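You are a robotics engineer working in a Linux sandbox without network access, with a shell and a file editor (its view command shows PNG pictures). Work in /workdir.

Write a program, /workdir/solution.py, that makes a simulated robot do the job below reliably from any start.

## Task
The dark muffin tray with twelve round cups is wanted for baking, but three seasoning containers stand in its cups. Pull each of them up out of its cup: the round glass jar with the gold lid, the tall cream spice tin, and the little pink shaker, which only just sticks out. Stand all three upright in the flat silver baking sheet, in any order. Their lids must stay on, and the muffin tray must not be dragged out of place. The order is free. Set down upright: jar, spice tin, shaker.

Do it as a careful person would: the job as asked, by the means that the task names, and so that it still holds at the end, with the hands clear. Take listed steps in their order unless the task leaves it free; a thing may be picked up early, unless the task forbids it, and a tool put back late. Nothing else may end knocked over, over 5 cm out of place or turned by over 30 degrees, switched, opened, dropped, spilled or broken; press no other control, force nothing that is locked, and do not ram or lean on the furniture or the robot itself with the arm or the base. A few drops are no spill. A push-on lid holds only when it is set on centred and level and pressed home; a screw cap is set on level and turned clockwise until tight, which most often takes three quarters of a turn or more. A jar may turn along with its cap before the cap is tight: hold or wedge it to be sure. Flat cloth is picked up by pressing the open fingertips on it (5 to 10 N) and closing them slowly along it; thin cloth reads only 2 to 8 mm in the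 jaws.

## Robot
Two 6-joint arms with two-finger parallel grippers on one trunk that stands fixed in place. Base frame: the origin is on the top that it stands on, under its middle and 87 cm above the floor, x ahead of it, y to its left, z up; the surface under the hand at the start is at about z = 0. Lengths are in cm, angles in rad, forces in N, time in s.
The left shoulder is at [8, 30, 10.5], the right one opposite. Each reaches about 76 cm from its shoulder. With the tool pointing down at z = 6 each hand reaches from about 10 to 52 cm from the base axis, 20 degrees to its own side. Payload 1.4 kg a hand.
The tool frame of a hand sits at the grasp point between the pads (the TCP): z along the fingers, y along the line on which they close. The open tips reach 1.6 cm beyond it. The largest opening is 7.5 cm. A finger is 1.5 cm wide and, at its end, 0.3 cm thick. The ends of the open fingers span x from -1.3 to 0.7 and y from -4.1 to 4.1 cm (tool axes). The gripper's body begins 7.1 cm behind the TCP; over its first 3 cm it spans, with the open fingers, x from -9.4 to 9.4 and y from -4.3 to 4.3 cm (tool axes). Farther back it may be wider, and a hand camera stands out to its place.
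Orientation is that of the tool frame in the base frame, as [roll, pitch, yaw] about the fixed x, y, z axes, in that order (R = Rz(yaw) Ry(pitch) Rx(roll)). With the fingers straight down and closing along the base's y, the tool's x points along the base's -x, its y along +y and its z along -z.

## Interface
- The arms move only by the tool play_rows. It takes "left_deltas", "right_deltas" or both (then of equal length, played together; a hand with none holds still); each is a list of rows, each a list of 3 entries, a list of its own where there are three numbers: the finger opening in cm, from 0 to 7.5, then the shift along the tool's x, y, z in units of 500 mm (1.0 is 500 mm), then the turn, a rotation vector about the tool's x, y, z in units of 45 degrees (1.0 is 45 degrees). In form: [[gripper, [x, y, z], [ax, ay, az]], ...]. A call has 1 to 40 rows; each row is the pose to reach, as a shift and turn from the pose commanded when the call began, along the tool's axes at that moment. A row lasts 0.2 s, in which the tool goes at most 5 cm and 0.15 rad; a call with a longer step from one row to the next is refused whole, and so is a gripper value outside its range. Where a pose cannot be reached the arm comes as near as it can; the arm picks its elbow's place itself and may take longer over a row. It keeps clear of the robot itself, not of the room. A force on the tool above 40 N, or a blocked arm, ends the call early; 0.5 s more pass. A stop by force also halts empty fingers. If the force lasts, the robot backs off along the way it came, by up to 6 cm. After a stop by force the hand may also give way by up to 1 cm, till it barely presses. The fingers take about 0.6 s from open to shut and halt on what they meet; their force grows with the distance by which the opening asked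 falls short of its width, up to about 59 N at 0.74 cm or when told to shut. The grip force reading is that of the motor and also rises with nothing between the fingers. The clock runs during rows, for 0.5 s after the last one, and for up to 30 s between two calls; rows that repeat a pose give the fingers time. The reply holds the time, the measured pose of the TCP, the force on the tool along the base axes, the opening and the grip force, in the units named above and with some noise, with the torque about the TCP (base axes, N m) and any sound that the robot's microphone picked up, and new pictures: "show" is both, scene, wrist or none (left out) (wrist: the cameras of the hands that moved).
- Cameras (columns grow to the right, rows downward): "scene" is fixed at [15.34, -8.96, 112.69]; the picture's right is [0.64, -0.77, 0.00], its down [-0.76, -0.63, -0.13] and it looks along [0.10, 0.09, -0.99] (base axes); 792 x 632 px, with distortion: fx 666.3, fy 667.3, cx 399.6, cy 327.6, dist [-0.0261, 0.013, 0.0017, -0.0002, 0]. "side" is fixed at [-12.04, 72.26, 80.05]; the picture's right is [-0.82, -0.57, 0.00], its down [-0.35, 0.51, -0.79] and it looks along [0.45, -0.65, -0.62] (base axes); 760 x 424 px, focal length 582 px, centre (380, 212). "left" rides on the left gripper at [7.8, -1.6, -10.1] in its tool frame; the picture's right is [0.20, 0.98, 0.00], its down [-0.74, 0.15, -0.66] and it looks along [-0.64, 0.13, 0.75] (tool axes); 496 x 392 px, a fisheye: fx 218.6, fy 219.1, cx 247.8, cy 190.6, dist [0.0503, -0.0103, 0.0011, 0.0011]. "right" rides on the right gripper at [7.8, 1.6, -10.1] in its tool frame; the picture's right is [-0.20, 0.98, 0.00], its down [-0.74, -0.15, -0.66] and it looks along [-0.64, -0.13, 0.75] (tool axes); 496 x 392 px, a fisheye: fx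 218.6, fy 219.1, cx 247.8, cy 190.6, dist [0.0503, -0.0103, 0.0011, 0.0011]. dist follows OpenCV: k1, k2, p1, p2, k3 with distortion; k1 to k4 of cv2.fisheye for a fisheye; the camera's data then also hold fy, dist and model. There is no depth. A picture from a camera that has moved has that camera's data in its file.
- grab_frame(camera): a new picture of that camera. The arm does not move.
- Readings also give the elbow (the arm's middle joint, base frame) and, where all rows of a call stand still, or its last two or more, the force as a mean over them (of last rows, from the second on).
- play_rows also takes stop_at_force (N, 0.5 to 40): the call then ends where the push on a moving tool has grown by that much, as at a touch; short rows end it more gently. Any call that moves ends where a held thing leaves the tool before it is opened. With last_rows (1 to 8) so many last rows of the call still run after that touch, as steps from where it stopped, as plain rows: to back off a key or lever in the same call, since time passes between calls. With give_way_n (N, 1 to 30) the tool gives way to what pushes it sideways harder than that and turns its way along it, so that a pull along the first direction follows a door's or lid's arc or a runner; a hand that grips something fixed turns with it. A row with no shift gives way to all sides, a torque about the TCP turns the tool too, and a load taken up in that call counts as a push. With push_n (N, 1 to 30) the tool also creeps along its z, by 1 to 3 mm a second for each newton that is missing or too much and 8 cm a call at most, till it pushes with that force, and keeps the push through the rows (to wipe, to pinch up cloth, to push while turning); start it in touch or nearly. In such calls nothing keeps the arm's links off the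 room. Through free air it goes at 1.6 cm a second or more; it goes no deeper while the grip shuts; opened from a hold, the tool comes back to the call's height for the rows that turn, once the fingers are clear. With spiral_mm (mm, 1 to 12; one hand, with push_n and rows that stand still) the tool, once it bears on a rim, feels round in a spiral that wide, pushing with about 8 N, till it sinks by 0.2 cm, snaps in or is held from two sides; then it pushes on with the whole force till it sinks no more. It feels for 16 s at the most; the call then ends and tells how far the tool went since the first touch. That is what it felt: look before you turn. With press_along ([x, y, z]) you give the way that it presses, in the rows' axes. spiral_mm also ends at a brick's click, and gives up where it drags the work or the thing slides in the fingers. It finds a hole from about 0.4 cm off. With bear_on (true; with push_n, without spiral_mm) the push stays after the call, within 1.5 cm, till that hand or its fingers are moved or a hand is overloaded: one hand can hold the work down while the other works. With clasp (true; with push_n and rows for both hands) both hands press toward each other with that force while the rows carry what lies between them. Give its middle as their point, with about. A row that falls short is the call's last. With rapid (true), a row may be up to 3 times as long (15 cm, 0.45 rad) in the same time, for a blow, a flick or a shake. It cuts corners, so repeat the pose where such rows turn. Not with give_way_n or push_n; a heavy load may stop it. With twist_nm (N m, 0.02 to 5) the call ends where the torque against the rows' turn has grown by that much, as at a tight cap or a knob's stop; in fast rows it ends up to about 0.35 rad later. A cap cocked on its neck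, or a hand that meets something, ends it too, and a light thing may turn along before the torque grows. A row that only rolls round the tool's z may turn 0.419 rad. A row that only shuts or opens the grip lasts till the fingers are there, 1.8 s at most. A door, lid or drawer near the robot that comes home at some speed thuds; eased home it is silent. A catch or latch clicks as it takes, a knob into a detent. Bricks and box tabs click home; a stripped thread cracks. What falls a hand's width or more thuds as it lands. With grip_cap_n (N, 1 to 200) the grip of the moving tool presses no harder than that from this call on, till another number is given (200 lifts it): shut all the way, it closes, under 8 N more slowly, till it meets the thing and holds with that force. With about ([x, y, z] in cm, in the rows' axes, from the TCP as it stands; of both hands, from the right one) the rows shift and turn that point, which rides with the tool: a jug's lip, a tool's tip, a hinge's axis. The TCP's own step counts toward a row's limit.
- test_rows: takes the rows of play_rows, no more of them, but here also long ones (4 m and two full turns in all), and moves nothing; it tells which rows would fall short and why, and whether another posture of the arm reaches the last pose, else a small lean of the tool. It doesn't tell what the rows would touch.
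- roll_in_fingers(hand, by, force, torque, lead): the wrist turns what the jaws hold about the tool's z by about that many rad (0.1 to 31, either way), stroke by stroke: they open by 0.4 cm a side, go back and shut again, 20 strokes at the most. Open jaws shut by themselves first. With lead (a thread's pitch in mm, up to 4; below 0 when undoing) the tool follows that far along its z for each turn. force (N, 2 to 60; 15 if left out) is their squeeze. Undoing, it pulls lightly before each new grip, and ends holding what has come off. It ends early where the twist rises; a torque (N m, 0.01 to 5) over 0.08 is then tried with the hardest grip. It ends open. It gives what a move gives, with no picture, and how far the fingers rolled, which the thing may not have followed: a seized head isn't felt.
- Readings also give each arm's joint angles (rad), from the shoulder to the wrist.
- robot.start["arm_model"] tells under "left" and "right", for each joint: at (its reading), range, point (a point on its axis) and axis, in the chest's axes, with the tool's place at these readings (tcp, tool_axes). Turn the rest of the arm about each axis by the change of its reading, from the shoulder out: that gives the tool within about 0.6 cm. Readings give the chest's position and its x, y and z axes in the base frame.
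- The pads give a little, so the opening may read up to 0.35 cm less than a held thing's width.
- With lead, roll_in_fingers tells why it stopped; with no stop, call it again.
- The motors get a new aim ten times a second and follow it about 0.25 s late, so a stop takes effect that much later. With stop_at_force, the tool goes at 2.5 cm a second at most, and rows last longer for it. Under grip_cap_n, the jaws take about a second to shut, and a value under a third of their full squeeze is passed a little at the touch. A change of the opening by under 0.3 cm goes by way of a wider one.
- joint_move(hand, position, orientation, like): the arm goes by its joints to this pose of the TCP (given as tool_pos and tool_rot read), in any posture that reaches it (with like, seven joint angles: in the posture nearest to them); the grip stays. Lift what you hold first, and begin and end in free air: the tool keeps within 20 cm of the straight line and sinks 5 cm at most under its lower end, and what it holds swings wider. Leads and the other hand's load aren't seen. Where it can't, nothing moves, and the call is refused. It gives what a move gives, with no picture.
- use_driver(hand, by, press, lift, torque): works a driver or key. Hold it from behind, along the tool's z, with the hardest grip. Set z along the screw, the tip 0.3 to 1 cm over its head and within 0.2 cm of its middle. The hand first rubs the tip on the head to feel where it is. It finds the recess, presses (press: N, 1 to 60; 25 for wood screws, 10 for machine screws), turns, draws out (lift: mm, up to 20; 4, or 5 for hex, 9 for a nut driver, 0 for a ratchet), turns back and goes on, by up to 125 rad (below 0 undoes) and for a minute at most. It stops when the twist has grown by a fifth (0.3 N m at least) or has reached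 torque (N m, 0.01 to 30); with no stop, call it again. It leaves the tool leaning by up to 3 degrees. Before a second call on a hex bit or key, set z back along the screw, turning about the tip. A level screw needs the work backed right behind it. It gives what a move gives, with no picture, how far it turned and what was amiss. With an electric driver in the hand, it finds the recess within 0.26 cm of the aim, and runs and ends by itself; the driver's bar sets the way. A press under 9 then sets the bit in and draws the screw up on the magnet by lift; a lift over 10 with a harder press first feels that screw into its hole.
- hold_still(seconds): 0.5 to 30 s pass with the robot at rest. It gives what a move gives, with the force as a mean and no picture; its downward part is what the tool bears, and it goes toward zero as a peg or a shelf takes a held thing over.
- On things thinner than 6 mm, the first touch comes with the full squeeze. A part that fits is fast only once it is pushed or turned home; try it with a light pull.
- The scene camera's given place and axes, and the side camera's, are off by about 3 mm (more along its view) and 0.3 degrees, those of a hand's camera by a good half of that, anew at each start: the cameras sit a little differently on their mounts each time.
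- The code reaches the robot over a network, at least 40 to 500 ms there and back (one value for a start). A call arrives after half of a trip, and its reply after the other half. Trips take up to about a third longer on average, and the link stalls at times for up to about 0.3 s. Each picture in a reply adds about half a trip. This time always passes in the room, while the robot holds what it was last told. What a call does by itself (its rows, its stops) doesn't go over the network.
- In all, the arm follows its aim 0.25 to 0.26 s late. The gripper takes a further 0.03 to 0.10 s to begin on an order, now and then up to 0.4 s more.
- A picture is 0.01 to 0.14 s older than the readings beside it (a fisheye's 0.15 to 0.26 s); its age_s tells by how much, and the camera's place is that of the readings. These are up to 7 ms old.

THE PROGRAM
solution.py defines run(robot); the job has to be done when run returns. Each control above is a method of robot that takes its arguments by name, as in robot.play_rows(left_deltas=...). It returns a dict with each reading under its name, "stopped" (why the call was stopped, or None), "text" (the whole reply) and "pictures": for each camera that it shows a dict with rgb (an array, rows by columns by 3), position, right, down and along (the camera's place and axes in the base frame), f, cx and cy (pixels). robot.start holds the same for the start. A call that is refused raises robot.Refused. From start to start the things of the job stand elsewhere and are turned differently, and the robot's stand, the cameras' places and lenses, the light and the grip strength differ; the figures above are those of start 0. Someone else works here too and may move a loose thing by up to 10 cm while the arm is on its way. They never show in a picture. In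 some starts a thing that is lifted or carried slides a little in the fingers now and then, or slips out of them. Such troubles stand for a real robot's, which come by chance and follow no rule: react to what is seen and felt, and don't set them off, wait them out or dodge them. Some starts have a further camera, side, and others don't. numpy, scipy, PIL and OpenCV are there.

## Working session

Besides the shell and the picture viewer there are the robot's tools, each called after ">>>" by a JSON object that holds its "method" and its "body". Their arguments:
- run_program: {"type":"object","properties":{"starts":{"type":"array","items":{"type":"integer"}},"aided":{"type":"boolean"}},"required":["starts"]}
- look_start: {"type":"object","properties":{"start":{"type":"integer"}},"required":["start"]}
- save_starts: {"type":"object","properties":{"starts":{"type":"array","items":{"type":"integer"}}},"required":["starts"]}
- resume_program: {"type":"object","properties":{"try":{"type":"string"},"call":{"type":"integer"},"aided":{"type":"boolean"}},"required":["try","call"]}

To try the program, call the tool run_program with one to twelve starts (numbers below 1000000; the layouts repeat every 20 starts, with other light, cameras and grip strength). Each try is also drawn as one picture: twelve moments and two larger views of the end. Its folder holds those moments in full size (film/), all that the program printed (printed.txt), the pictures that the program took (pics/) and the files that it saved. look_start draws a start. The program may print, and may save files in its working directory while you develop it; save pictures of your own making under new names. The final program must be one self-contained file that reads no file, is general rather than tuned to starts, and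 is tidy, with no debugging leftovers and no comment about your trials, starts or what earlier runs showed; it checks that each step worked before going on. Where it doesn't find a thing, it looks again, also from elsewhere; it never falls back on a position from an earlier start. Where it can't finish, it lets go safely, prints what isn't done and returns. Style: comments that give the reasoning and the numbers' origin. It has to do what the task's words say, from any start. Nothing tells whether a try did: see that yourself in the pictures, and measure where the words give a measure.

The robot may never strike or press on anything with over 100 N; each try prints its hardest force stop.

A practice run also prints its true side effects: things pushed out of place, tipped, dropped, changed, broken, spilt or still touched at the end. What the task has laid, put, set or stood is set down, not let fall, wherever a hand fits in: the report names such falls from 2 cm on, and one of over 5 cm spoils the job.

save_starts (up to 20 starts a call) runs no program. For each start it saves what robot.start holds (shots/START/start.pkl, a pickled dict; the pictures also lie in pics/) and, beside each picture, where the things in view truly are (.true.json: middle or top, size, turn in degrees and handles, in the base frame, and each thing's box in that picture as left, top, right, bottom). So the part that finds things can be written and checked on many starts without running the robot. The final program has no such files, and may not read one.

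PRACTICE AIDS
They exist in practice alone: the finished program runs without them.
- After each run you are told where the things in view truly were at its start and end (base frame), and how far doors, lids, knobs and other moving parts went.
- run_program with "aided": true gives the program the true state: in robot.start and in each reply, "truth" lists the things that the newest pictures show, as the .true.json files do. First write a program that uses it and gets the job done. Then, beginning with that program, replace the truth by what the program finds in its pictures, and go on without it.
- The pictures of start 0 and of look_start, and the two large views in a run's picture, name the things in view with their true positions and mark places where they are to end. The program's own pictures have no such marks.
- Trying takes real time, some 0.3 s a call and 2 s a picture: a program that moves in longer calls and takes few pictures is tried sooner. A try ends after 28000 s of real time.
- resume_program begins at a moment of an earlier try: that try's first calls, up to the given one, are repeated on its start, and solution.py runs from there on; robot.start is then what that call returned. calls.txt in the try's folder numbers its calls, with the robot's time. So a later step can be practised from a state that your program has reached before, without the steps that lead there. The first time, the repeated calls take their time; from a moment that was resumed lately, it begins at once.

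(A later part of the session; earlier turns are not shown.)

```bash
cd /workdir && cat src/p2_vision.py
```

```text
# ------------------------------------------------------------------ pictures and outlines

def sample(image, pixels):
    """The image's values at these pixels, interpolated; zero outside it."""
    flat = np.float32(np.clip(pixels, -10, 5000)).reshape(-1, 2)
    padded = np.concatenate([flat, np.zeros((-len(flat) % 1024, 2), np.float32)]).reshape(-1, 1024, 2)
    values = cv2.remap(image, padded, None, cv2.INTER_LINEAR).reshape((-1,) + image.shape[2:])
    return values[:len(flat)].reshape(pixels.shape[:-1] + image.shape[2:])


def edge_field(rgb):
    """Each pixel's edge as contrast times (cos, sin) of twice its direction, in units of the picture's grain.

    The doubled angle makes light-to-dark and dark-to-light the same, and lets clutter average to zero.
    """
    smooth = cv2.GaussianBlur(np.float32(rgb), (0, 0), 0.9)
    level = cv2.GaussianBlur(smooth.mean(2), (0, 0), 6)[..., None] + 25
    gx, gy = cv2.Scharr(smooth, -1, 1, 0) / level, cv2.Scharr(smooth, -1, 0, 1) / level
    tensor = np.dstack([(gx * gx - gy * gy).sum(2), 2 * (gx * gy).sum(2)])
    contrast = np.sqrt(np.linalg.norm(tensor, axis=2))
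    grain = max(np.median(contrast[rgb.max(2) > 12]), 0.15)
    return tensor / (contrast[..., None] + 1e-6) / np.float32(grain)


def saturated(edges):
    """So that a faint edge counts nearly as much as a glaring one, and grain hardly at all."""
    contrast = np.linalg.norm(edges, axis=-1, keepdims=True)
    return edges * contrast / (contrast ** 2 + 9)


class Picture:
    """One camera's picture with its lens and place. `covered` marks the pixels that show the robot."""

    def __init__(self, data):
        self.rgb = np.asarray(data["rgb"])
        axes = np.stack([data["right"], data["down"], data["along"]], -1)
        self.pose = Pose(np.array(data["position"], float), Rotation.from_matrix(axes).as_matrix())
        self.focal = np.array([data["f"], data.get("fy", data["f"])])
        self.centre = np.array([data["cx"], data["cy"]])
        self.dist, self.fisheye = data.get("dist"), data.get("model") == "fisheye"
        self.edges = edge_field(self.rgb)
        self.covered = np.ones(self.rgb.shape[:2], np.uint8)
        self.covered[4:-4, 4:-4] = 0
        if self.fisheye:
            # The picture ends in a black circle, which is no edge of anything.
            rows, columns = np.indices(self.covered.shape)
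            self.covered[np.hypot(columns - self.centre[0], rows - self.centre[1]) > 1.12 * self.focal[0]] = 1
        self.blurred = {}

    @cached_property
    def tint(self):
        """Lightness, redness and yellowness as log ratios to the white counter, which undoes a colour cast."""
        logs = np.log(cv2.GaussianBlur(np.float32(self.rgb), (0, 0), 1.2) + 4)
        light = logs.mean(2)
        low, high = np.percentile(light, (80, 93))       # the counter is the largest bright thing in view
        red, green, blue = np.moveaxis(logs - np.median(logs[(light >= low) & (light <= high)], 0), -1, 0)
        return np.dstack([(red + green + blue) / 3, red - green, (red + green) / 2 - blue])

    def project(self, points):
        x, y, z = np.moveaxis(self.pose.local(points), -1, 0)
        if self.fisheye:
            off_axis = np.hypot(x, y) + 1e-9
            angle = np.arctan2(off_axis, z)
            scale = angle * np.polyval([*self.dist[::-1], 1], np.minimum(angle, 1.3) ** 2) / off_axis
            u, v = x * scale, y * scale
        else:
            u, v = x / np.maximum(z, 1), y / np.maximum(z, 1)
            if self.dist is not None:
                k1, k2, p1, p2, k3 = self.dist
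                r2 = np.minimum(u * u + v * v, 1.5)
                radial = 1 + r2 * (k1 + r2 * (k2 + r2 * k3))
                u, v = (u * radial + 2 * p1 * u * v + p2 * (r2 + 2 * u * u),
                        v * radial + 2 * p2 * u * v + p1 * (r2 + 2 * v * v))
        return np.stack([u, v], -1) * self.focal + self.centre

    def cover(self, corners, margin):
        """Mark the convex body with these corners as robot, with a margin in pixels."""
        hull = cv2.convexHull(np.int32(np.clip(self.project(corners), -3000, 3000)))
        cv2.fillConvexPoly(self.covered, hull, 1)
        cv2.polylines(self.covered, [np.concatenate([hull, hull[:1]])], True, 1, 2 * margin)
        self.blurred = {}

    def shows(self, points):
        return sample(1 - self.covered, self.project(points)) > 0

    def evidence(self, blur):
        """The saturated edges, smeared so that an outline that is a few pixels off still feels them."""
        if blur not in self.blurred:
            field_ = saturated(self.edges) * (1 - self.covered)[..., None]
            self.blurred[blur] = cv2.GaussianBlur(field_, (0, 0), blur) * np.float32(np.hypot(1, blur / 1.5))
        return self.blurred[blur]


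PIECE = 0.02         # a piece of edge is two points this close: a place and a direction
EDGE_STEP = 0.3      # from piece to piece, on a container


def edges_along(corners, step, closed=False):
    """Short pieces (pairs of points) spaced along a polyline."""
    corners = np.array(corners, float)
    if closed:
        corners = np.concatenate([corners, corners[:1]])
    run = np.concatenate([[0], np.cumsum(np.linalg.norm(np.diff(corners, axis=0), axis=1))])
    count = max(int(run[-1] / step), 2)
    at = (np.arange(count)[:, None] + 0.5) * run[-1] / count + (0, PIECE)
    return np.stack([np.interp(at, run, corners[:, k]) for k in range(3)], -1)


def rounded(half, corner, z, step, middle=(0, 0)):
    """Pieces along a level rectangle with round corners; a circle where the corners meet."""
    angle = (np.arange(48) + 0.5) * np.pi / 24
    ring = np.stack([np.cos(angle), np.sin(angle)], -1)
    ring = ring * corner + np.sign(ring) * (np.array(half) - corner) + middle
    return edges_along(np.column_stack([ring, np.full(48, z)]), step, closed=True)


TRAY_OUTLINE = np.concatenate([rounded(TRAY_HALF, TRAY_CORNER, TRAY_TOP, 0.8)]
                              + [rounded((CUP_RIM, CUP_RIM), CUP_RIM, TRAY_TOP, 0.8, cup) for cup in CUPS])
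# The sheet shows three lines: the two sides of its rolled rim, and the sheen where its wall meets its floor.
SHEET_OUTLINE = np.concatenate([rounded(np.subtract(SHEET_HALF, inset), SHEET_CORNER - inset, z, 0.8)
                                for inset, z in ((0.1, 1.7), (0.55, 1.8), (1.4, 0.7))])


@dataclass
class Shape:
    """How a container looks. Each piece of edge and each dab of colour has the normals of its faces."""
    pieces: np.ndarray
    normals: np.ndarray      # two for each piece; zero where it always shows
    dabs: np.ndarray
    dab_normals: np.ndarray
    on_lid: np.ndarray


def box_edges(half, bottom, top, step):
    low, high = np.array([-half[0], -half[1], bottom]), np.array([half[0], half[1], top])
    for i, j in itertools.combinations(range(3), 2):
        for side_i, side_j in itertools.product((-1, 1), repeat=2):
            ends = np.array([low, high])
            ends[:, i], ends[:, j] = (high if side_i > 0 else low)[i], (high if side_j > 0 else low)[j]
            pieces = edges_along(ends, step)
            yield pieces, np.broadcast_to([side_i * np.eye(3)[i], side_j * np.eye(3)[j]], pieces.shape)


def jar_edges(kind, step):
    """The jar's edges for a camera that lies along its x."""
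    radius, seam = kind.half[0], kind.height - kind.lid
    wall = 0.25           # the glass is this thick, and its foot is rounded by as much
    for r, z, facing in ((radius, kind.height, 1), (radius, seam, 0), (radius - wall, 0.05, -1)):
        pieces = rounded((r, r), r, z, step)
        outward = pieces[:, 0] * (1, 1, 0) / r
        yield pieces, np.stack([outward, outward * (not facing) + UP * facing], 1)
    # A line of sight grazes it 75 degrees round from a hand's camera and 90 from afar.
    for r, bottom, top in ((radius, 0.6, seam - 1.1), (radius - wall, 0.6, seam - 1.1), (radius, seam, kind.height)):
        for angle in (-82 * DEG, 82 * DEG):
            pieces = edges_along([(r * np.cos(angle), r * np.sin(angle), z) for z in (bottom, top)],
                                 step if r == radius else 2 * step)
            yield pieces, np.zeros(pieces.shape)


def shape_of(kind, step=EDGE_STEP):
    seam = kind.height - kind.lid
    if kind.is_round:
        parts = list(jar_edges(kind, step))
    else:
        # The lid's underside and the body's top are hidden in the seam.
        body = [(p, n) for p, n in box_edges(kind.half, 0, seam, step) if n[0, 1, 2] <= 0]
        lid = [(p, n if n[0, 1, 2] >= 0 else n[:, [0, 0]])
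               for p, n in box_edges(np.add(kind.half, kind.brim), seam, kind.height, step)]
        parts = body + lid
    spread = [np.array((u, v)) for u in (-0.55, 0, 0.55) for v in (-0.55, 0, 0.55)]
    dabs = [((*(s * kind.half), kind.height), UP) for s in spread]
    for normal in ((1, 0, 0), (-1, 0, 0), (0, 1, 0), (0, -1, 0)):
        dabs += [((*(np.add(normal[:2], np.array(normal[1::-1]) * u / 2) * kind.half), seam * (0.55 + v / 2)), normal)
                 for u, v in spread]
    return Shape(*(np.concatenate(column) for column in zip(*parts)),
                 *(np.array(column, float) for column in zip(*dabs)), np.arange(len(dabs)) < len(spread))


SHAPES = {kind: shape_of(kind) for kind in KINDS}


def facing(kind, pose, eye):
    """The pose itself, but the round jar turned about its axis toward the camera."""
    if not kind.is_round:
        return pose
    sight = ((eye - pose.at)[..., None, :] @ pose.axes)[..., 0, :]
    return Pose(pose.at, pose.axes @ about_z(np.arctan2(sight[..., 1], sight[..., 0])))


def turned_to(points, normals, pose, eye):
    """Cosines between faces' normals and the way to the camera, for a shape in one or many poses."""
    sight = (eye - pose.at)[..., None, :] @ pose.axes - points
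    return (sight * normals).sum(-1) / np.linalg.norm(sight, axis=-1)


def edges_shown(pieces, normals, pose, eye):
    """An edge shows where a face that ends in it looks toward the camera. A face that is seen
    almost edge-on counts as turned away, or its two edges would both claim one line in the picture."""
    cosines = np.maximum(*(turned_to(pieces[:, 0], normals[:, k], pose, eye) for k in (0, 1)))
    return (cosines > 0.08) | ~normals.any((1, 2))


def thing_outline(kind, pose, eye):
    """The edges that a thing shows to a camera at `eye`, in the base frame."""
    shape, pose = SHAPES[kind], facing(kind, pose, eye)
    return placed(pose, shape.pieces[edges_shown(shape.pieces, shape.normals, pose, eye)])


def placed(pose, pieces):
    return pieces @ pose.axes.T + pose.at


def unhidden(picture, points, world):
    """Which of these points neither a container nor the tray hides from the camera."""
    sight = picture.pose.at - points
    reach = np.linalg.norm(sight, axis=-1, keepdims=True)
    steps = np.minimum(np.arange(0.5, 30, 0.7)[:, None, None], reach)
    free = from_things(world, points + steps * sight / reach).min(0) > 0.15
    # A line of sight that begins under the tray's top has to leave by a cup's mouth, or beside the tray.
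    sunk = points[:, 2] < TRAY_TOP - 0.05
    exit_ = world.tray.local(points + sight * ((TRAY_TOP - points[:, 2]) / np.maximum(sight[:, 2], 1e-3))[:, None])
    start = world.tray.local(points)
    cup = CUPS[np.linalg.norm(start[:, None, :2] - CUPS, axis=2).argmin(1)]
    by_mouth = np.linalg.norm(exit_[:, :2] - cup, axis=1) < CUP_RIM - 0.1
    beside = (outside(start, TRAY_HALF) > 0) & (outside(exit_, TRAY_HALF) > 0)
    return free & (~sunk | by_mouth | beside)


def in_view(picture, pieces, world):
    return pieces[picture.shows(pieces[:, 0]) & unhidden(picture, pieces[:, 0], world)]


# ------------------------------------------------------------------ fitting outlines

def nudge(change, frame):
    """The rigid motions that shift by change[:3] and turn by change[3:], in a frame's axes and about its place."""
    return frame @ Pose(change[..., :3], turned(change[..., 3:])) @ frame.inverse()


def normals_of(pixels):
    """For pieces in a picture: the unit normal, and the cosine and sine of twice its angle."""
    along = pixels[..., 1, :] - pixels[..., 0, :]
    along = along / (np.linalg.norm(along, axis=-1, keepdims=True) + 1e-9)
    normal = np.stack([along[..., 1], -along[..., 0]], -1)
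    return normal, np.stack([normal[..., 0] ** 2 - normal[..., 1] ** 2, 2 * normal[..., 0] * normal[..., 1]], -1)


def pixels_of(picture, pieces, poses):
    return picture.project(poses.place(pieces.reshape(-1, 3))).reshape(len(poses.at), -1, 2, 2)


def agreement(picture, pieces, poses, blur):
    """How well each piece of an outline lies on an edge, in each of many poses."""
    pixels = pixels_of(picture, pieces, poses)
    return (sample(picture.evidence(blur), pixels[:, :, 0]) * normals_of(pixels)[1]).sum(-1)


def nearest_edges(picture, pieces, motions, window):
    """For each piece: the offset along its normal to the best edge within the window, that edge's
    contrast, and how far along the normal the further motions take the piece, compared with the first."""
    pixels = pixels_of(picture, pieces, motions)
    here, (normal, doubled) = pixels[0, :, 0], normals_of(pixels[0])
    offsets = np.arange(-window - 0.5, window + 0.6, 0.25)
    profile = (sample(picture.edges, here[:, None] + offsets[:, None] * normal[:, None]) * doubled[:, None]).sum(-1)
    profile = gaussian_filter1d(profile, 1.5, axis=1, mode="nearest")
    offset = offsets[profile.argmax(1)]
    usable = (np.abs(offset) <= window) & (sample(1 - picture.covered, here) > 0)
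    return offset, profile.max(1) * usable, ((pixels[1:, :, 0] - here) * normal).sum(-1).T


@dataclass
class Match:
    motion: Pose              # takes the outline to where the pictures show it
    support: float            # share of the outline that then lies on an edge
    information: np.ndarray   # inverse covariance of the motion, from the pictures alone


def align(views, frame, spread, tries=1200):
    """Move outlines, given as (picture, pieces), rigidly onto the pictures' edges.

    `spread` is how far they are likely to be off: three shifts and three turns, in `frame`.
    A random search that narrows down finds the right edges, and least squares settles on them.
    """
    spread, random = np.array(spread, float), np.random.default_rng(0)
    total = sum(len(pieces) for _, pieces in views)
    views = [(picture, pieces) for picture, pieces in views if len(pieces)]
    if total < 15:
        return Match(nudge(np.zeros(6), frame), 0.0, np.zeros((6, 6)))
    best = np.zeros((1, 6))
    for blur, width, count in ((4, 1.0, tries), (3, 0.35, tries // 2), (2, 0.16, tries // 3), (1.2, 0.08, tries // 3)):
        trial = np.concatenate([best, best[random.integers(len(best), size=count)] + width * random.normal(size=(count, 6))])
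        motions = nudge(trial * spread, frame)
        score = np.concatenate([agreement(picture, pieces[::total // 200 + 1], motions, blur)
                                for picture, pieces in views], 1).mean(1)
        best = trial[np.argsort(0.004 * (trial ** 2).sum(1) - score)[:int(4 * blur)]]
    change, small = best[0], 1e-3
    for window in (3.0, 3.0, 2.0, 2.0, 1.5, 1.5):
        motions = nudge(change * spread + small * np.eye(7, 6, -1), frame)
        offset, contrast, moved = (np.concatenate(column) for column in
                                   zip(*(nearest_edges(picture, pieces, motions, window) for picture, pieces in views)))
        found = contrast > 2
        # Neighbouring pieces err alike, so each counts as a measurement good to 2 pixels only.
        weight = found * contrast ** 2 / (contrast ** 2 + 16) / (1 + (2.5 * offset / window) ** 2) / 2 ** 2
        information = (moved.T * weight) @ moved / small ** 2
        change = change + np.linalg.solve(information * np.outer(spread, spread) + np.eye(6),
                                          spread * (moved.T @ (weight * offset)) / small - change)
    return Match(nudge(change * spread, frame), np.mean(found & (np.abs(offset) <= 1.25)), information)


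def cover_own_hand(picture, tool, opening=None):
    """Mark the gripper's body in a hand camera's picture and, given their opening, the fingers."""
    picture.cover(tool.place(np.array(list(itertools.product((1.2, -9.4), (-5, 0, 5), (-7.1, -11, -25))))), 4)
    for finger in finger_corners(opening) if opening is not None else ():
        picture.cover(tool.place(finger), 5)


def cover_arm(picture, arm, tool):
    """Mark an arm and its hand in a fixed camera's picture."""
    links, radii = arm.arm_balls(arm.solve(tool)[2])
    balls = np.concatenate([arm.hand_balls(), arm.finger_balls(FULL_OPENING)])
    for centre, radius in zip(np.concatenate([links, tool.place(balls[:, :3])]), np.concatenate([radii, balls[:, 3] + 1])):
        depth = picture.pose.local(centre)[2]
        if depth > 20:
            picture.cover(centre[None], int(picture.focal[0] * radius / depth))


# ------------------------------------------------------------------ finding the tray and the sheet

def flat_candidates(picture, outline, count=4):
    """The likeliest poses of a flat outline anywhere on the counter, by correlation in a view from above."""
    cell, corner = 0.5, np.array([-10.0, -90.0])
    x, y = np.meshgrid(np.arange(0, 100, cell / 2), np.arange(0, 180, cell / 2))
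    plane = np.stack([x + corner[0], y + corner[1], np.full(x.shape, outline[:, 0, 2].mean())], -1)
    shown = cv2.erode(np.uint8(picture.shows(plane)), np.ones((5, 5), np.uint8))
    if not shown.any():
        return []
    edges = saturated(edge_field(sample(picture.rgb, picture.project(plane)))) * shown[..., None]
    # Each piece in view also costs a little, or a half-hidden match would lose against clutter in full view.
    layers = cv2.GaussianBlur(np.dstack([edges, np.float32(-0.15) * shown]), (0, 0), 1.8)[::2, ::2]
    yaws, reach, scores = np.arange(0, 180, 2.5) * DEG, 50, []
    for yaw in yaws:
        pieces = (outline @ about_z(yaw).T)[..., :2] / cell
        column, row = np.int32(np.round(pieces[:, 0]).T) + reach
        kernel = np.zeros((2 * reach + 1, 2 * reach + 1, 3), np.float32)
        np.add.at(kernel, (row, column), np.column_stack([normals_of(pieces)[1], np.ones(len(pieces))]))
        scores.append(sum(cv2.filter2D(layers[..., k], -1, kernel[..., k], borderType=cv2.BORDER_CONSTANT) for k in range(3)))
    scores, found = np.array(scores), []
    for _ in range(count):
        turn, row, column = np.unravel_index(scores.argmax(), scores.shape)
        found.append(standing(corner[0] + column * cell, corner[1] + row * cell, 0, yaws[turn]))
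        scores[:, max(row - 5, 0):row + 6, max(column - 5, 0):column + 7] = -np.inf
    return found


def find_flat(pictures, outline, expected=None, apart_from=None):
    """The pose of the tray or the sheet, or None, from the first of these pictures that shows it well."""
    def fitted(picture, guess):
        pieces = placed(guess, outline)
        pieces = pieces[picture.shows(pieces[:, 0])]
        share = len(pieces) / len(outline)
        # A straight edge or two would fit in many places; and the two can't lie within each other.
        if share < 0.3 or apart_from and np.linalg.norm(guess.at - apart_from.at) < 1.6 * TRAY_HALF[1]:
            return 0, None
        motion = align([(picture, pieces)], guess, (0.4, 0.4, 0, 0, 0, 0.015), 300).motion
        fit = agreement(picture, pieces, motion[None], 0.6).mean()
        # A true match reaches 0.75 to 0.95; the tray against itself, one row of cups out, up to 0.65.
        return ((fit - 0.5) * share if fit > 0.68 else 0), motion @ guess

    for picture in pictures:
        guesses = ([expected] if expected else []) + flat_candidates(picture, outline)
        score, pose = max((fitted(picture, guess) for guess in guesses), key=lambda fit: fit[0], default=(0, None))
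        if score > 0:
            # Both look the same when turned half round.
            return pose @ standing(0, 0, 0, np.pi) if expected and pose.axes[:, 0] @ expected.axes[:, 0] < 0 else pose
    return None


# ------------------------------------------------------------------ finding the containers

SURE = 0.95      # of edge support plus 0.4 times colour share: no need to search on


def looks_like(kind, tint, on_lid):
    """Whether tints (lightness, redness, yellowness) could be this container's; loose, for shade and sheen."""
    light, red, yellow = np.moveaxis(tint, -1, 0)
    if kind is JAR:
        return np.where(on_lid, (yellow > 0.4) & (red < 0.35), (red < 0.06) & (yellow < 0.4))
    if kind is TIN:
        return (yellow > 0.07) & (red < 0.3 * yellow + 0.04) & (light + yellow > -0.6)
    return np.where(on_lid, (light > -0.6) & (yellow < 0.35), (red > 0.25) & (light > -1.4))


def explained(picture, kind, poses, blur, stride=1):
    """For many poses of a thing: the pixels of edge that its outline finds, less a share of its length."""
    shape, eye = SHAPES[kind], picture.pose.at
    poses, pieces = facing(kind, poses, eye), shape.pieces[::stride]
    pixels = pixels_of(picture, pieces, poses)
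    length = np.linalg.norm(pixels[:, :, 1] - pixels[:, :, 0], axis=-1) * stride * EDGE_STEP / PIECE
    length *= edges_shown(pieces, shape.normals[::stride], poses, eye) * (sample(1 - picture.covered, pixels[:, :, 0]) > 0)
    return (length * ((sample(picture.evidence(blur), pixels[:, :, 0]) * normals_of(pixels)[1]).sum(-1) - 0.35)).sum(1)


def likeness(picture, kind, poses, blur, stride=3):
    """For many poses of a thing: how well its edges and its colours fit the picture, each up to 1."""
    shape, eye = SHAPES[kind], picture.pose.at
    poses = facing(kind, poses, eye)
    pieces, normals = shape.pieces[::stride], shape.normals[::stride]
    shown = edges_shown(pieces, normals, poses, eye)
    edges = (agreement(picture, pieces, poses, blur) * shown).sum(1) / np.maximum(shown.sum(1), 1)
    dabs = poses.place(shape.dabs)
    weight = np.maximum(turned_to(shape.dabs, shape.dab_normals, poses, eye) - 0.25, 0) * picture.shows(dabs)
    right = looks_like(kind, sample(picture.tint, picture.project(dabs)), shape.on_lid)
    return edges, (right * weight).sum(1) / (weight.sum(1) + 1e-6)


def at_rest(kind, middles, axes, world):
    """Poses with the thing's middle over these places and with these axes, lowered onto what is below."""
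    poses = Pose(middles * (1, 1, 0) - axes[..., 2] * kind.height / 2, axes)
    points = poses.place(skin(kind))
    return poses.shifted(UP * (ground_height(world, points) - points[..., 2]).max(-1)[:, None])


def attitudes(kind, tilts):
    """Axes of a thing that leans by these angles, in every direction and on either of its sides."""
    axes = []
    for tilt in tilts:
        whole_turn = 360 if tilt else 1 if kind.is_round else 180
        for side in (0, 90) if tilt and not kind.is_round else (0,):
            axes += list(about_z(np.arange(0, whole_turn, 15) * DEG) @ turned((0, tilt * DEG, 0)) @ about_z(side * DEG))
    return np.array(axes)


def guesses_at(kind, places, tilts, world):
    axes = attitudes(kind, tilts)
    return at_rest(kind, np.repeat(places, len(axes), 0), np.tile(axes, (len(places), 1, 1)), world)


def refine(pictures, kind, guess, world, spread, axes=np.eye(3), tries=400):
    """Fit a thing near a guess. Returns its pose, and the shares of its edges and of its colours that fit."""
    for share in (1.0, 0.6):        # twice, as other edges may have come into view
        views = [(p, in_view(p, thing_outline(kind, guess, p.pose.at), world.without(kind))) for p in pictures]
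        match = align(views, Pose(middle_of(kind, guess).at, axes), np.multiply(spread, share), tries)
        guess, tries = match.motion @ guess, tries // 4
    colours = [likeness(picture, kind, guess[None], 1.2)[1][0] for picture, _ in views]
    return guess, match.support, np.average(colours, weights=[len(pieces) + 1e-6 for _, pieces in views])


def best_guesses(pictures, kind, guesses, count, blur=3, handicap=0.0):
    """The few best of many poses, leaving out near twins."""
    score = np.concatenate([
        np.mean([edges + 0.4 * colours for edges, colours in (likeness(p, kind, guesses[k:k + 2000], blur) for p in pictures)], 0)
        for k in range(0, len(guesses.at), 2000)]) - handicap
    return best_of(kind, guesses, score, count)


def best_of(kind, guesses, score, count):
    ends, best = np.concatenate([guesses.at, guesses.at + guesses.axes[..., 2] * kind.height], 1), []
    for _ in range(count):
        pick = score.argmax()
        if np.isfinite(score[pick]):
            best.append(guesses[pick])
        alike = kind.is_round | (np.abs(guesses.axes[..., 0] @ guesses.axes[pick][:, 0]) > 0.9)
        score[alike & (np.linalg.norm(ends - ends[pick], axis=1) < 1.2)] = -np.inf
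    return best


def odd_places(picture, kind, world, count=150):
    """Places where a picture shows a patch that stands out from its surroundings in this thing's colours."""
    x, y = (grid.ravel() for grid in np.meshgrid(np.arange(5, 70, 0.8), np.arange(-70, 75, 0.8)))
    places = np.column_stack([x, y, 0 * x])
    surround = np.dstack([cv2.resize(median_filter(channel[::4, ::4], 21), channel.shape[::-1])
                          for channel in np.moveaxis(picture.tint, -1, 0)])
    odd = np.linalg.norm((picture.tint - surround) * (0.5, 3, 2), axis=2)
    odd = odd * (looks_like(kind, picture.tint, True) | looks_like(kind, picture.tint, False)) * (1 - picture.covered)
    odd = cv2.GaussianBlur(np.float32(np.minimum(odd, 0.5)), (0, 0), 4)
    points = places + UP * (ground_height(world, places) + kind.half[0] * 1.5)[:, None]
    score = sample(odd, picture.project(points)) * unhidden(picture, points + UP * 3, world.without(kind))
    if kind in world.things:       # what falls stays near
        score = score / (1 + (np.linalg.norm(places - world.things[kind].at * (1, 1, 0), axis=1) / 20) ** 2)
    return places[np.argsort(-score)[:count]]


def find_thing(pictures, kind, world):
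    """A container's pose, or None. It is sought where it was, then in the cups, then anywhere and anyhow."""
    def judged(guesses, spread):
        fits = [refine(pictures, kind, guess, world, spread) for guess in guesses]
        fits = [(support + 0.4 * colours, pose) for pose, support, colours in fits
                if support > 0.45 and colours > 0.3 and from_things(world.without(kind), middle_of(kind, pose).at) > 0]
        return max(fits, key=lambda fit: fit[0], default=(0, None))

    upright, any_way = (0.3, 0.3, 0.05, 0.02, 0.02, 0.12), (0.5, 0.5, 0.4, 0.12, 0.12, 0.12)
    best = judged([world.things[kind]], upright) if kind in world.things else (0, None)
    if best[0] < SURE:
        cups = guesses_at(kind, world.tray.place(np.column_stack([CUPS, np.zeros(len(CUPS))])), (0,), world)
        best = max(best, judged(best_guesses(pictures, kind, cups, 3), upright), key=lambda fit: fit[0])
    if best[0] < SURE:
        places = odd_places(pictures[0], kind, world)
        for tilts, spread in (((0,), upright), ((90, 70, 45), any_way)):
            guesses = best_guesses(pictures, kind, guesses_at(kind, places, tilts, world), 8 if len(tilts) > 1 else 4)
            best = max(best, judged(guesses, spread), key=lambda fit: fit[0])
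    return best[1]


def pose_in_hand(picture, kind, tool, expected, world):
    """Where a held thing is now. Flat jaws let it only slide along them and swing about their closing line."""
    down, ahead, swing = (grid.ravel() for grid in np.meshgrid(
        np.arange(-0.6, 4.6, 0.3), np.arange(-1.5, 1.6, 0.5), np.arange(-56, 57, 7) * DEG))
    closing = tool.axes[:, 1]
    forward = np.cross(closing, UP) / np.linalg.norm(np.cross(closing, UP))
    frame = Pose(tool.backed(-PINCH).at, np.stack([forward, closing, np.cross(forward, closing)], -1))
    guesses = nudge(np.column_stack([ahead, 0 * down, -down, 0 * down, swing, 0 * down]), frame) @ expected
    guesses = best_of(kind, guesses, explained(picture, kind, guesses, 3, 2), 6)
    spread = (0.25, 0.08, 0.2, 0.015, 0.05, 0.015)
    fits = [refine([picture], kind, guess, world, spread, frame.axes)[0] for guess in [expected] + guesses]
    scores = np.array([explained(picture, kind, pose[None], 0.8)[0] - 40 * np.linalg.norm(turn_between(expected.axes, pose.axes))
                       for pose in fits])
    # An outline explains some 200 pixels of edge where it fits, and next to none after a slide.
    scores[0] += 70
    return fits[scores.argmax()]
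```

```bash
cd /workdir && cat src/p3_plan.py
```

```text
# ------------------------------------------------------------------ planning

RESERVE = 0.7        # of reach, kept for the corrections that the hand's camera will ask for
TIGHT = 0.8          # least gap to anything that is not to be touched
ROOMY = 4.0          # gaps under this count against a plan
LOOK_BACK = 10.0     # the hand looks at a thing from this far back, with its tips still clear of it
CLEARANCE = 3.0      # under a carried thing: room to slide a little, but no height to fall from
STANDS = 20 * DEG    # a thing that leans more than this has toppled


def gaps(arm, tool, opening, world, fingers_low=False):
    """For tool poses: the reserve of reach, the wrist's yaw, and the least gap round arm and hand.

    With fingers_low the fingers may come close to the ground, and into a cup as they do round the shaker.
    """
    reserve, yaw, joints = arm.solve(arm.as_read(tool))
    links, link_radii = arm.arm_balls(joints)
    hand, fingers = arm.hand_balls(), arm.finger_balls(opening)
    centres = np.concatenate([links, tool.place(np.concatenate([hand, fingers])[:, :3])], -2)
    radii = np.concatenate([link_radii, hand[:, 3], fingers[:, 3]])
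    ground = from_ground(world, centres) + 0.5       # heights are better known than places
    if fingers_low:
        corners = tool.place(finger_corners(opening).reshape(-1, 3))
        clear = (corners[..., 2] - ground_height(world, corners, CUP_RIM)).min(-1) > 0.3
        ground[..., -len(fingers):] = np.where(clear, np.inf, 0)[..., None]
    gap = np.minimum(from_things(world, centres), ground)
    gap[..., len(link_radii):] = np.minimum(gap[..., len(link_radii):], from_robot(arm, centres[..., len(link_radii):, :]))
    return reserve, yaw, (gap - radii).min(-1)


def from_robot(arm, points):
    mast = np.hypot(points[..., 0], points[..., 1]) - MAST_RADIUS
    mount = np.hypot(points[..., 0] - arm.base[0], np.abs(points[..., 1]) - abs(arm.base[1])) - SHOULDER_RADIUS
    return np.minimum(mast, mount)


def strain(reserve, yaw, gap=ROOMY):
    """Cost of a pose: infinite where it won't do, and growing as reach or room run out."""
    cost = 0.4 * np.maximum(ROOMY - gap, 0) ** 2 + 0.5 * np.maximum(3 - reserve, 0) ** 2 + 3 * yaw ** 2
    return np.where((reserve > RESERVE) & (gap > TIGHT), cost, np.inf)


def lift_needed(world, points):
    """How far a load with these points has to rise to be carried clear of the tray and the sheet's rim."""
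    top = np.where(outside(world.tray.local(points), TRAY_HALF) < 2, TRAY_TOP, SHEET_TOP)
    return np.maximum(top + CLEARANCE - points[..., 2], 0).max(-1)


def lifted(kind, pose, world):
    return pose.shifted(UP * lift_needed(world, pose.place(skin(kind)))[..., None])


def station_cost(arm, kind, poses, grips, opening, world):
    """Cost of holding a thing in these poses, of coming or leaving along the fingers, and of lifting it."""
    tool = poses @ grips
    stations = [tool, tool.backed(LOOK_BACK / 2), tool.backed(LOOK_BACK), lifted(kind, poses, world) @ grips]
    return np.max([strain(*gaps(arm, station, opening, world, fingers_low=True)) for station in stations], 0)


def arc(arm, start, goal, share, bulges):
    """Tool poses at shares of the way round the arm's base; a row for each outward bulge in the middle."""
    swing = share * wrap(arm.bearing(goal.at) - arm.bearing(start.at))
    bearing = arm.bearing(start.at) + swing
    distance = (arm.distance(start.at) * (1 - share) + arm.distance(goal.at) * share
                + np.outer(bulges, np.sin(np.pi * share)))
    at = np.stack([arm.base[0] + distance * np.cos(bearing), arm.base[1] + distance * np.sin(bearing),
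                   0 * distance + start.at[2] * (1 - share) + goal.at[2] * share], -1)
    # The hand swings round with the arm; only what is left of its turn is spread over the way.
    rest = turn_between(start.axes, about_z(-swing[-1]) @ goal.axes)
    return Pose(at, np.broadcast_to(about_z(swing) @ turned(share[:, None] * rest) @ start.axes, at.shape + (3,)))


def route(arm, start, goal, opening, world, load=None):
    """The cost of the lowest and shortest roomy way between two tool poses, and that way or None.

    `load` is the points of a held thing, in tool axes.
    """
    share = np.linspace(0, 1, 41)
    ways = arc(arm, start, goal, np.clip((share - 0.06) / 0.88, 0, 1), (0, -5, 5, -10, 10, -16, -24))
    if load is not None:
        needed = ways.at[..., 2] + lift_needed(world, ways.place(load))
        needed = np.where(needed > ways.at[..., 2], needed, 0)
        smooth = uniform_filter1d(maximum_filter1d(np.maximum(needed, ways.at[..., 2].min()), 5), 5, mode="nearest")
        ways.at[:, 1:-1, 2] = np.maximum(ways.at[..., 2], smooth)[:, 1:-1]
    best_cost, best = np.inf, None
    for rise, ramp in [(0, 1), *itertools.product((2, 4, 7, 10, 14), (0.06, 0.3))]:
        rise_cost = rise * (0.3 if load is None else 1.0)
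        if rise_cost + 0.1 * np.linalg.norm(goal.at - start.at) >= best_cost:
            break
        raised = np.clip(np.minimum(share, 1 - share) / ramp, 0, 1)
        way = ways.shifted(UP * (raised * np.maximum(min(start.at[2], goal.at[2]) + rise - ways.at[..., 2], 0))[..., None])
        reserve, _, gap = gaps(arm, way, opening, world)
        if load is not None:
            points = way.place(load)
            gap = np.minimum(gap, np.minimum(from_things(world, points), from_robot(arm, points)).min(-1))
        cost = (0.1 * np.linalg.norm(np.diff(way.at, axis=1), axis=2).sum(1) + rise_cost
                + 1.5 * np.maximum(ROOMY - gap.min(1), 0) ** 2 + 2 * np.mean(np.maximum(ROOMY - gap, 0) ** 2, 1))
        # A way may begin in a tight place, as long as it gets no tighter.
        cost[(reserve.min(1) < min(RESERVE / 2, reserve[0, 0] - 0.1)) | (gap.min(1) < min(TIGHT, gap[0, 0] - 0.1))] = np.inf
        if cost.min() < best_cost:
            best_cost, best = cost.min(), way[cost.argmin()]
    return best_cost, best


@dataclass
class Move:
    """How one thing gets from where it is to its spot."""
    cost: float
    kind: Kind
    arm: Linkage
    width: float       # of the thing between the jaws
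    grip: Pose         # the tool, in the thing's frame
    spot: Pose = None  # the thing, set down

    @property
    def opening(self):
        return min(self.width + self.kind.play, FULL_OPENING)

    @property
    def load(self):
        return self.grip.inverse().place(skin(self.kind))


def grasps(arm, kind, world):
    """Ways for this arm to take hold of a thing, the easiest first, as moves that have no spot yet.

    The jaws close across the thing's axis. On a standing thing the fingers lean outward: pointing
    straight down, a hand reaches neither far nor high enough. A toppled thing is taken aslant from its
    lid's end, so that the hand comes from above both while it lies and once it stands.
    """
    pose = world.things[kind]
    # Pinched on its axis, a box has no cause to swing. The round jar needs the middle of the pads.
    depth = 0.0 if kind.is_round else PINCH
    if tilt_of(pose) < STANDS:
        rows = [(lean * DEG, kind.hold, depth) for lean in range(20, 61, 5)]
    else:
        rows = itertools.product(np.r_[-70:-19:10, 20:71:10] * DEG, (kind.hold, 0.68 * kind.height), (depth, depth + 0.7))
    lean, hold, back = np.array(list(rows)).T
    heading = np.arange(0, 360, 15 if kind.is_round else 90) * DEG
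    widths = 2 * np.where(np.abs(np.cos(heading)) > 0.5, kind.half[1], kind.half[0])
    grips = leaning(UP * hold[:, None, None], heading, lean[:, None]).backed(back[:, None, None])
    # The narrow way round leaves the jaws more play and gives the pads the broad faces.
    cost = (12 * (np.abs(lean) - kind.lean) ** 2 + np.abs(hold - kind.hold) + 3 * (back - depth))[:, None] + 3 * (widths - widths.min())
    for width in set(widths):
        opening = min(width + kind.play, FULL_OPENING)
        cost[:, widths == width] += station_cost(arm, kind, pose, grips[:, widths == width], opening, world.without(kind))
    moves = [Move(cost[row, column], kind, arm, widths[column], grips[row, column])
             for row, column in enumerate(cost.argmin(1)) if np.isfinite(cost[row, column])]
    return sorted(moves, key=lambda move: move.cost)


def sheet_spots(kind, world):
    """Places for a thing's foot on the sheet, and what speaks against each."""
    room = np.array(SHEET_FLOOR_HALF) - np.hypot(*kind.half) / (np.sqrt(2) if kind.is_round else 1) - 2.0
    grid = np.array([(u, v, SHEET_FLOOR) for u in np.linspace(-room[0], room[0], 13)
                     for v in np.linspace(-room[1], room[1], 7)])
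    spots = world.sheet.place(grid)
    cost = 0.5 * np.maximum(2.5 + outside(grid, room), 0) ** 2
    # The sheet may jut over the counter's edge, and weight out there would tip it. The counter is
    # sure to lie under the robot and under the middles of the sheet and the tray, so also between.
    borne = cv2.convexHull(np.float32([world.sheet.at[:2], world.tray.at[:2], (0, 40), (0, -40)]))
    beyond = np.array([-cv2.pointPolygonTest(borne, (float(x), float(y)), True) for x, y, _ in spots])
    cost += 0.1 * np.maximum(beyond, 0) ** 2
    apart = from_things(world, spots + UP * 2) - max(kind.half)
    return spots, np.where(apart > 2.5, cost + 0.3 * np.maximum(7 - apart, 0) ** 2, np.inf)


def releases(move, start, world, attitude=standing(0, 0, 0, 0), count=4):
    """The move with each of the few best spots to stand its thing on, coming from the place `start`."""
    spots, spot_cost = sheet_spots(move.kind, world)
    pointing = np.arctan2(move.grip.axes[1, 2], move.grip.axes[0, 2])
    yaws = move.arm.bearing(spots)[:, None] - pointing + np.arange(0, 360, 15) * DEG
    poses = standing(*spots.T[..., None], yaws) @ attitude
    cost = (spot_cost + 0.1 * np.linalg.norm(spots - start, axis=1))[:, None] + 0 * yaws
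    # Reach alone is quick to tell, so only the best by that get the full check.
    quick = cost + strain(*move.arm.solve(poses @ move.grip)[:2])
    picks = np.unravel_index(np.argsort(quick, axis=None)[:250], quick.shape)
    poses = poses[picks]
    cost = cost[picks] + station_cost(move.arm, move.kind, poses, move.grip, min(move.opening + 1, FULL_OPENING), world)
    found = []
    while len(found) < count and np.isfinite(cost.min()):
        found.append(replace(move, cost=move.cost + cost.min(), spot=poses[cost.argmin()]))
        cost[np.linalg.norm(poses.at - found[-1].spot.at, axis=1) < 5] = np.inf
    return found


def carry_route(move, start, world):
    """The cost of carrying the thing from the tool pose `start` to over its spot, and the way."""
    return route(move.arm, start, lifted(move.kind, move.spot, world) @ move.grip, move.width, world, move.load)


def with_best_route(moves, pose, world, tries=6):
    """Of these moves for a thing at `pose`, the easiest once the way between is counted too, or None."""
    best = None
    for move in sorted(moves, key=lambda move: move.cost):
        if best and (move.cost >= best.cost or tries <= 0):
            break
        cost = carry_route(move, lifted(move.kind, pose, world) @ move.grip, world)[0]
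        cost += move.cost - 0.1 * np.linalg.norm(move.spot.at - pose.at)      # the distance was in it already
        if cost < (best.cost if best else np.inf):
            best = replace(move, cost=cost)
        tries -= 1
    return best


def best_move(arms, kind, world):
    """The easiest way for one arm to stand a thing on the sheet, or None."""
    pose, others, moves = world.things[kind], world.without(kind), []
    for grasp in sorted((grasp for arm in arms for grasp in grasps(arm, kind, world)), key=lambda move: move.cost):
        if len(moves) >= 16:
            break
        moves += releases(grasp, pose.at, others)
    return with_best_route(moves, pose, others)


def plan(arms, kinds, world):
    """Moves for these things, in the order that gets most of them done, and that most easily."""
    options = [[]]
    for kind in kinds:
        move = best_move(arms, kind, world)
        if move:
            rest = [k for k in kinds if k is not kind]
            options.append([move] + plan(arms, rest, world.with_thing(kind, move.spot)))
    return min(options, key=lambda moves: (-len(moves), sum(m.cost for m in moves)))
```

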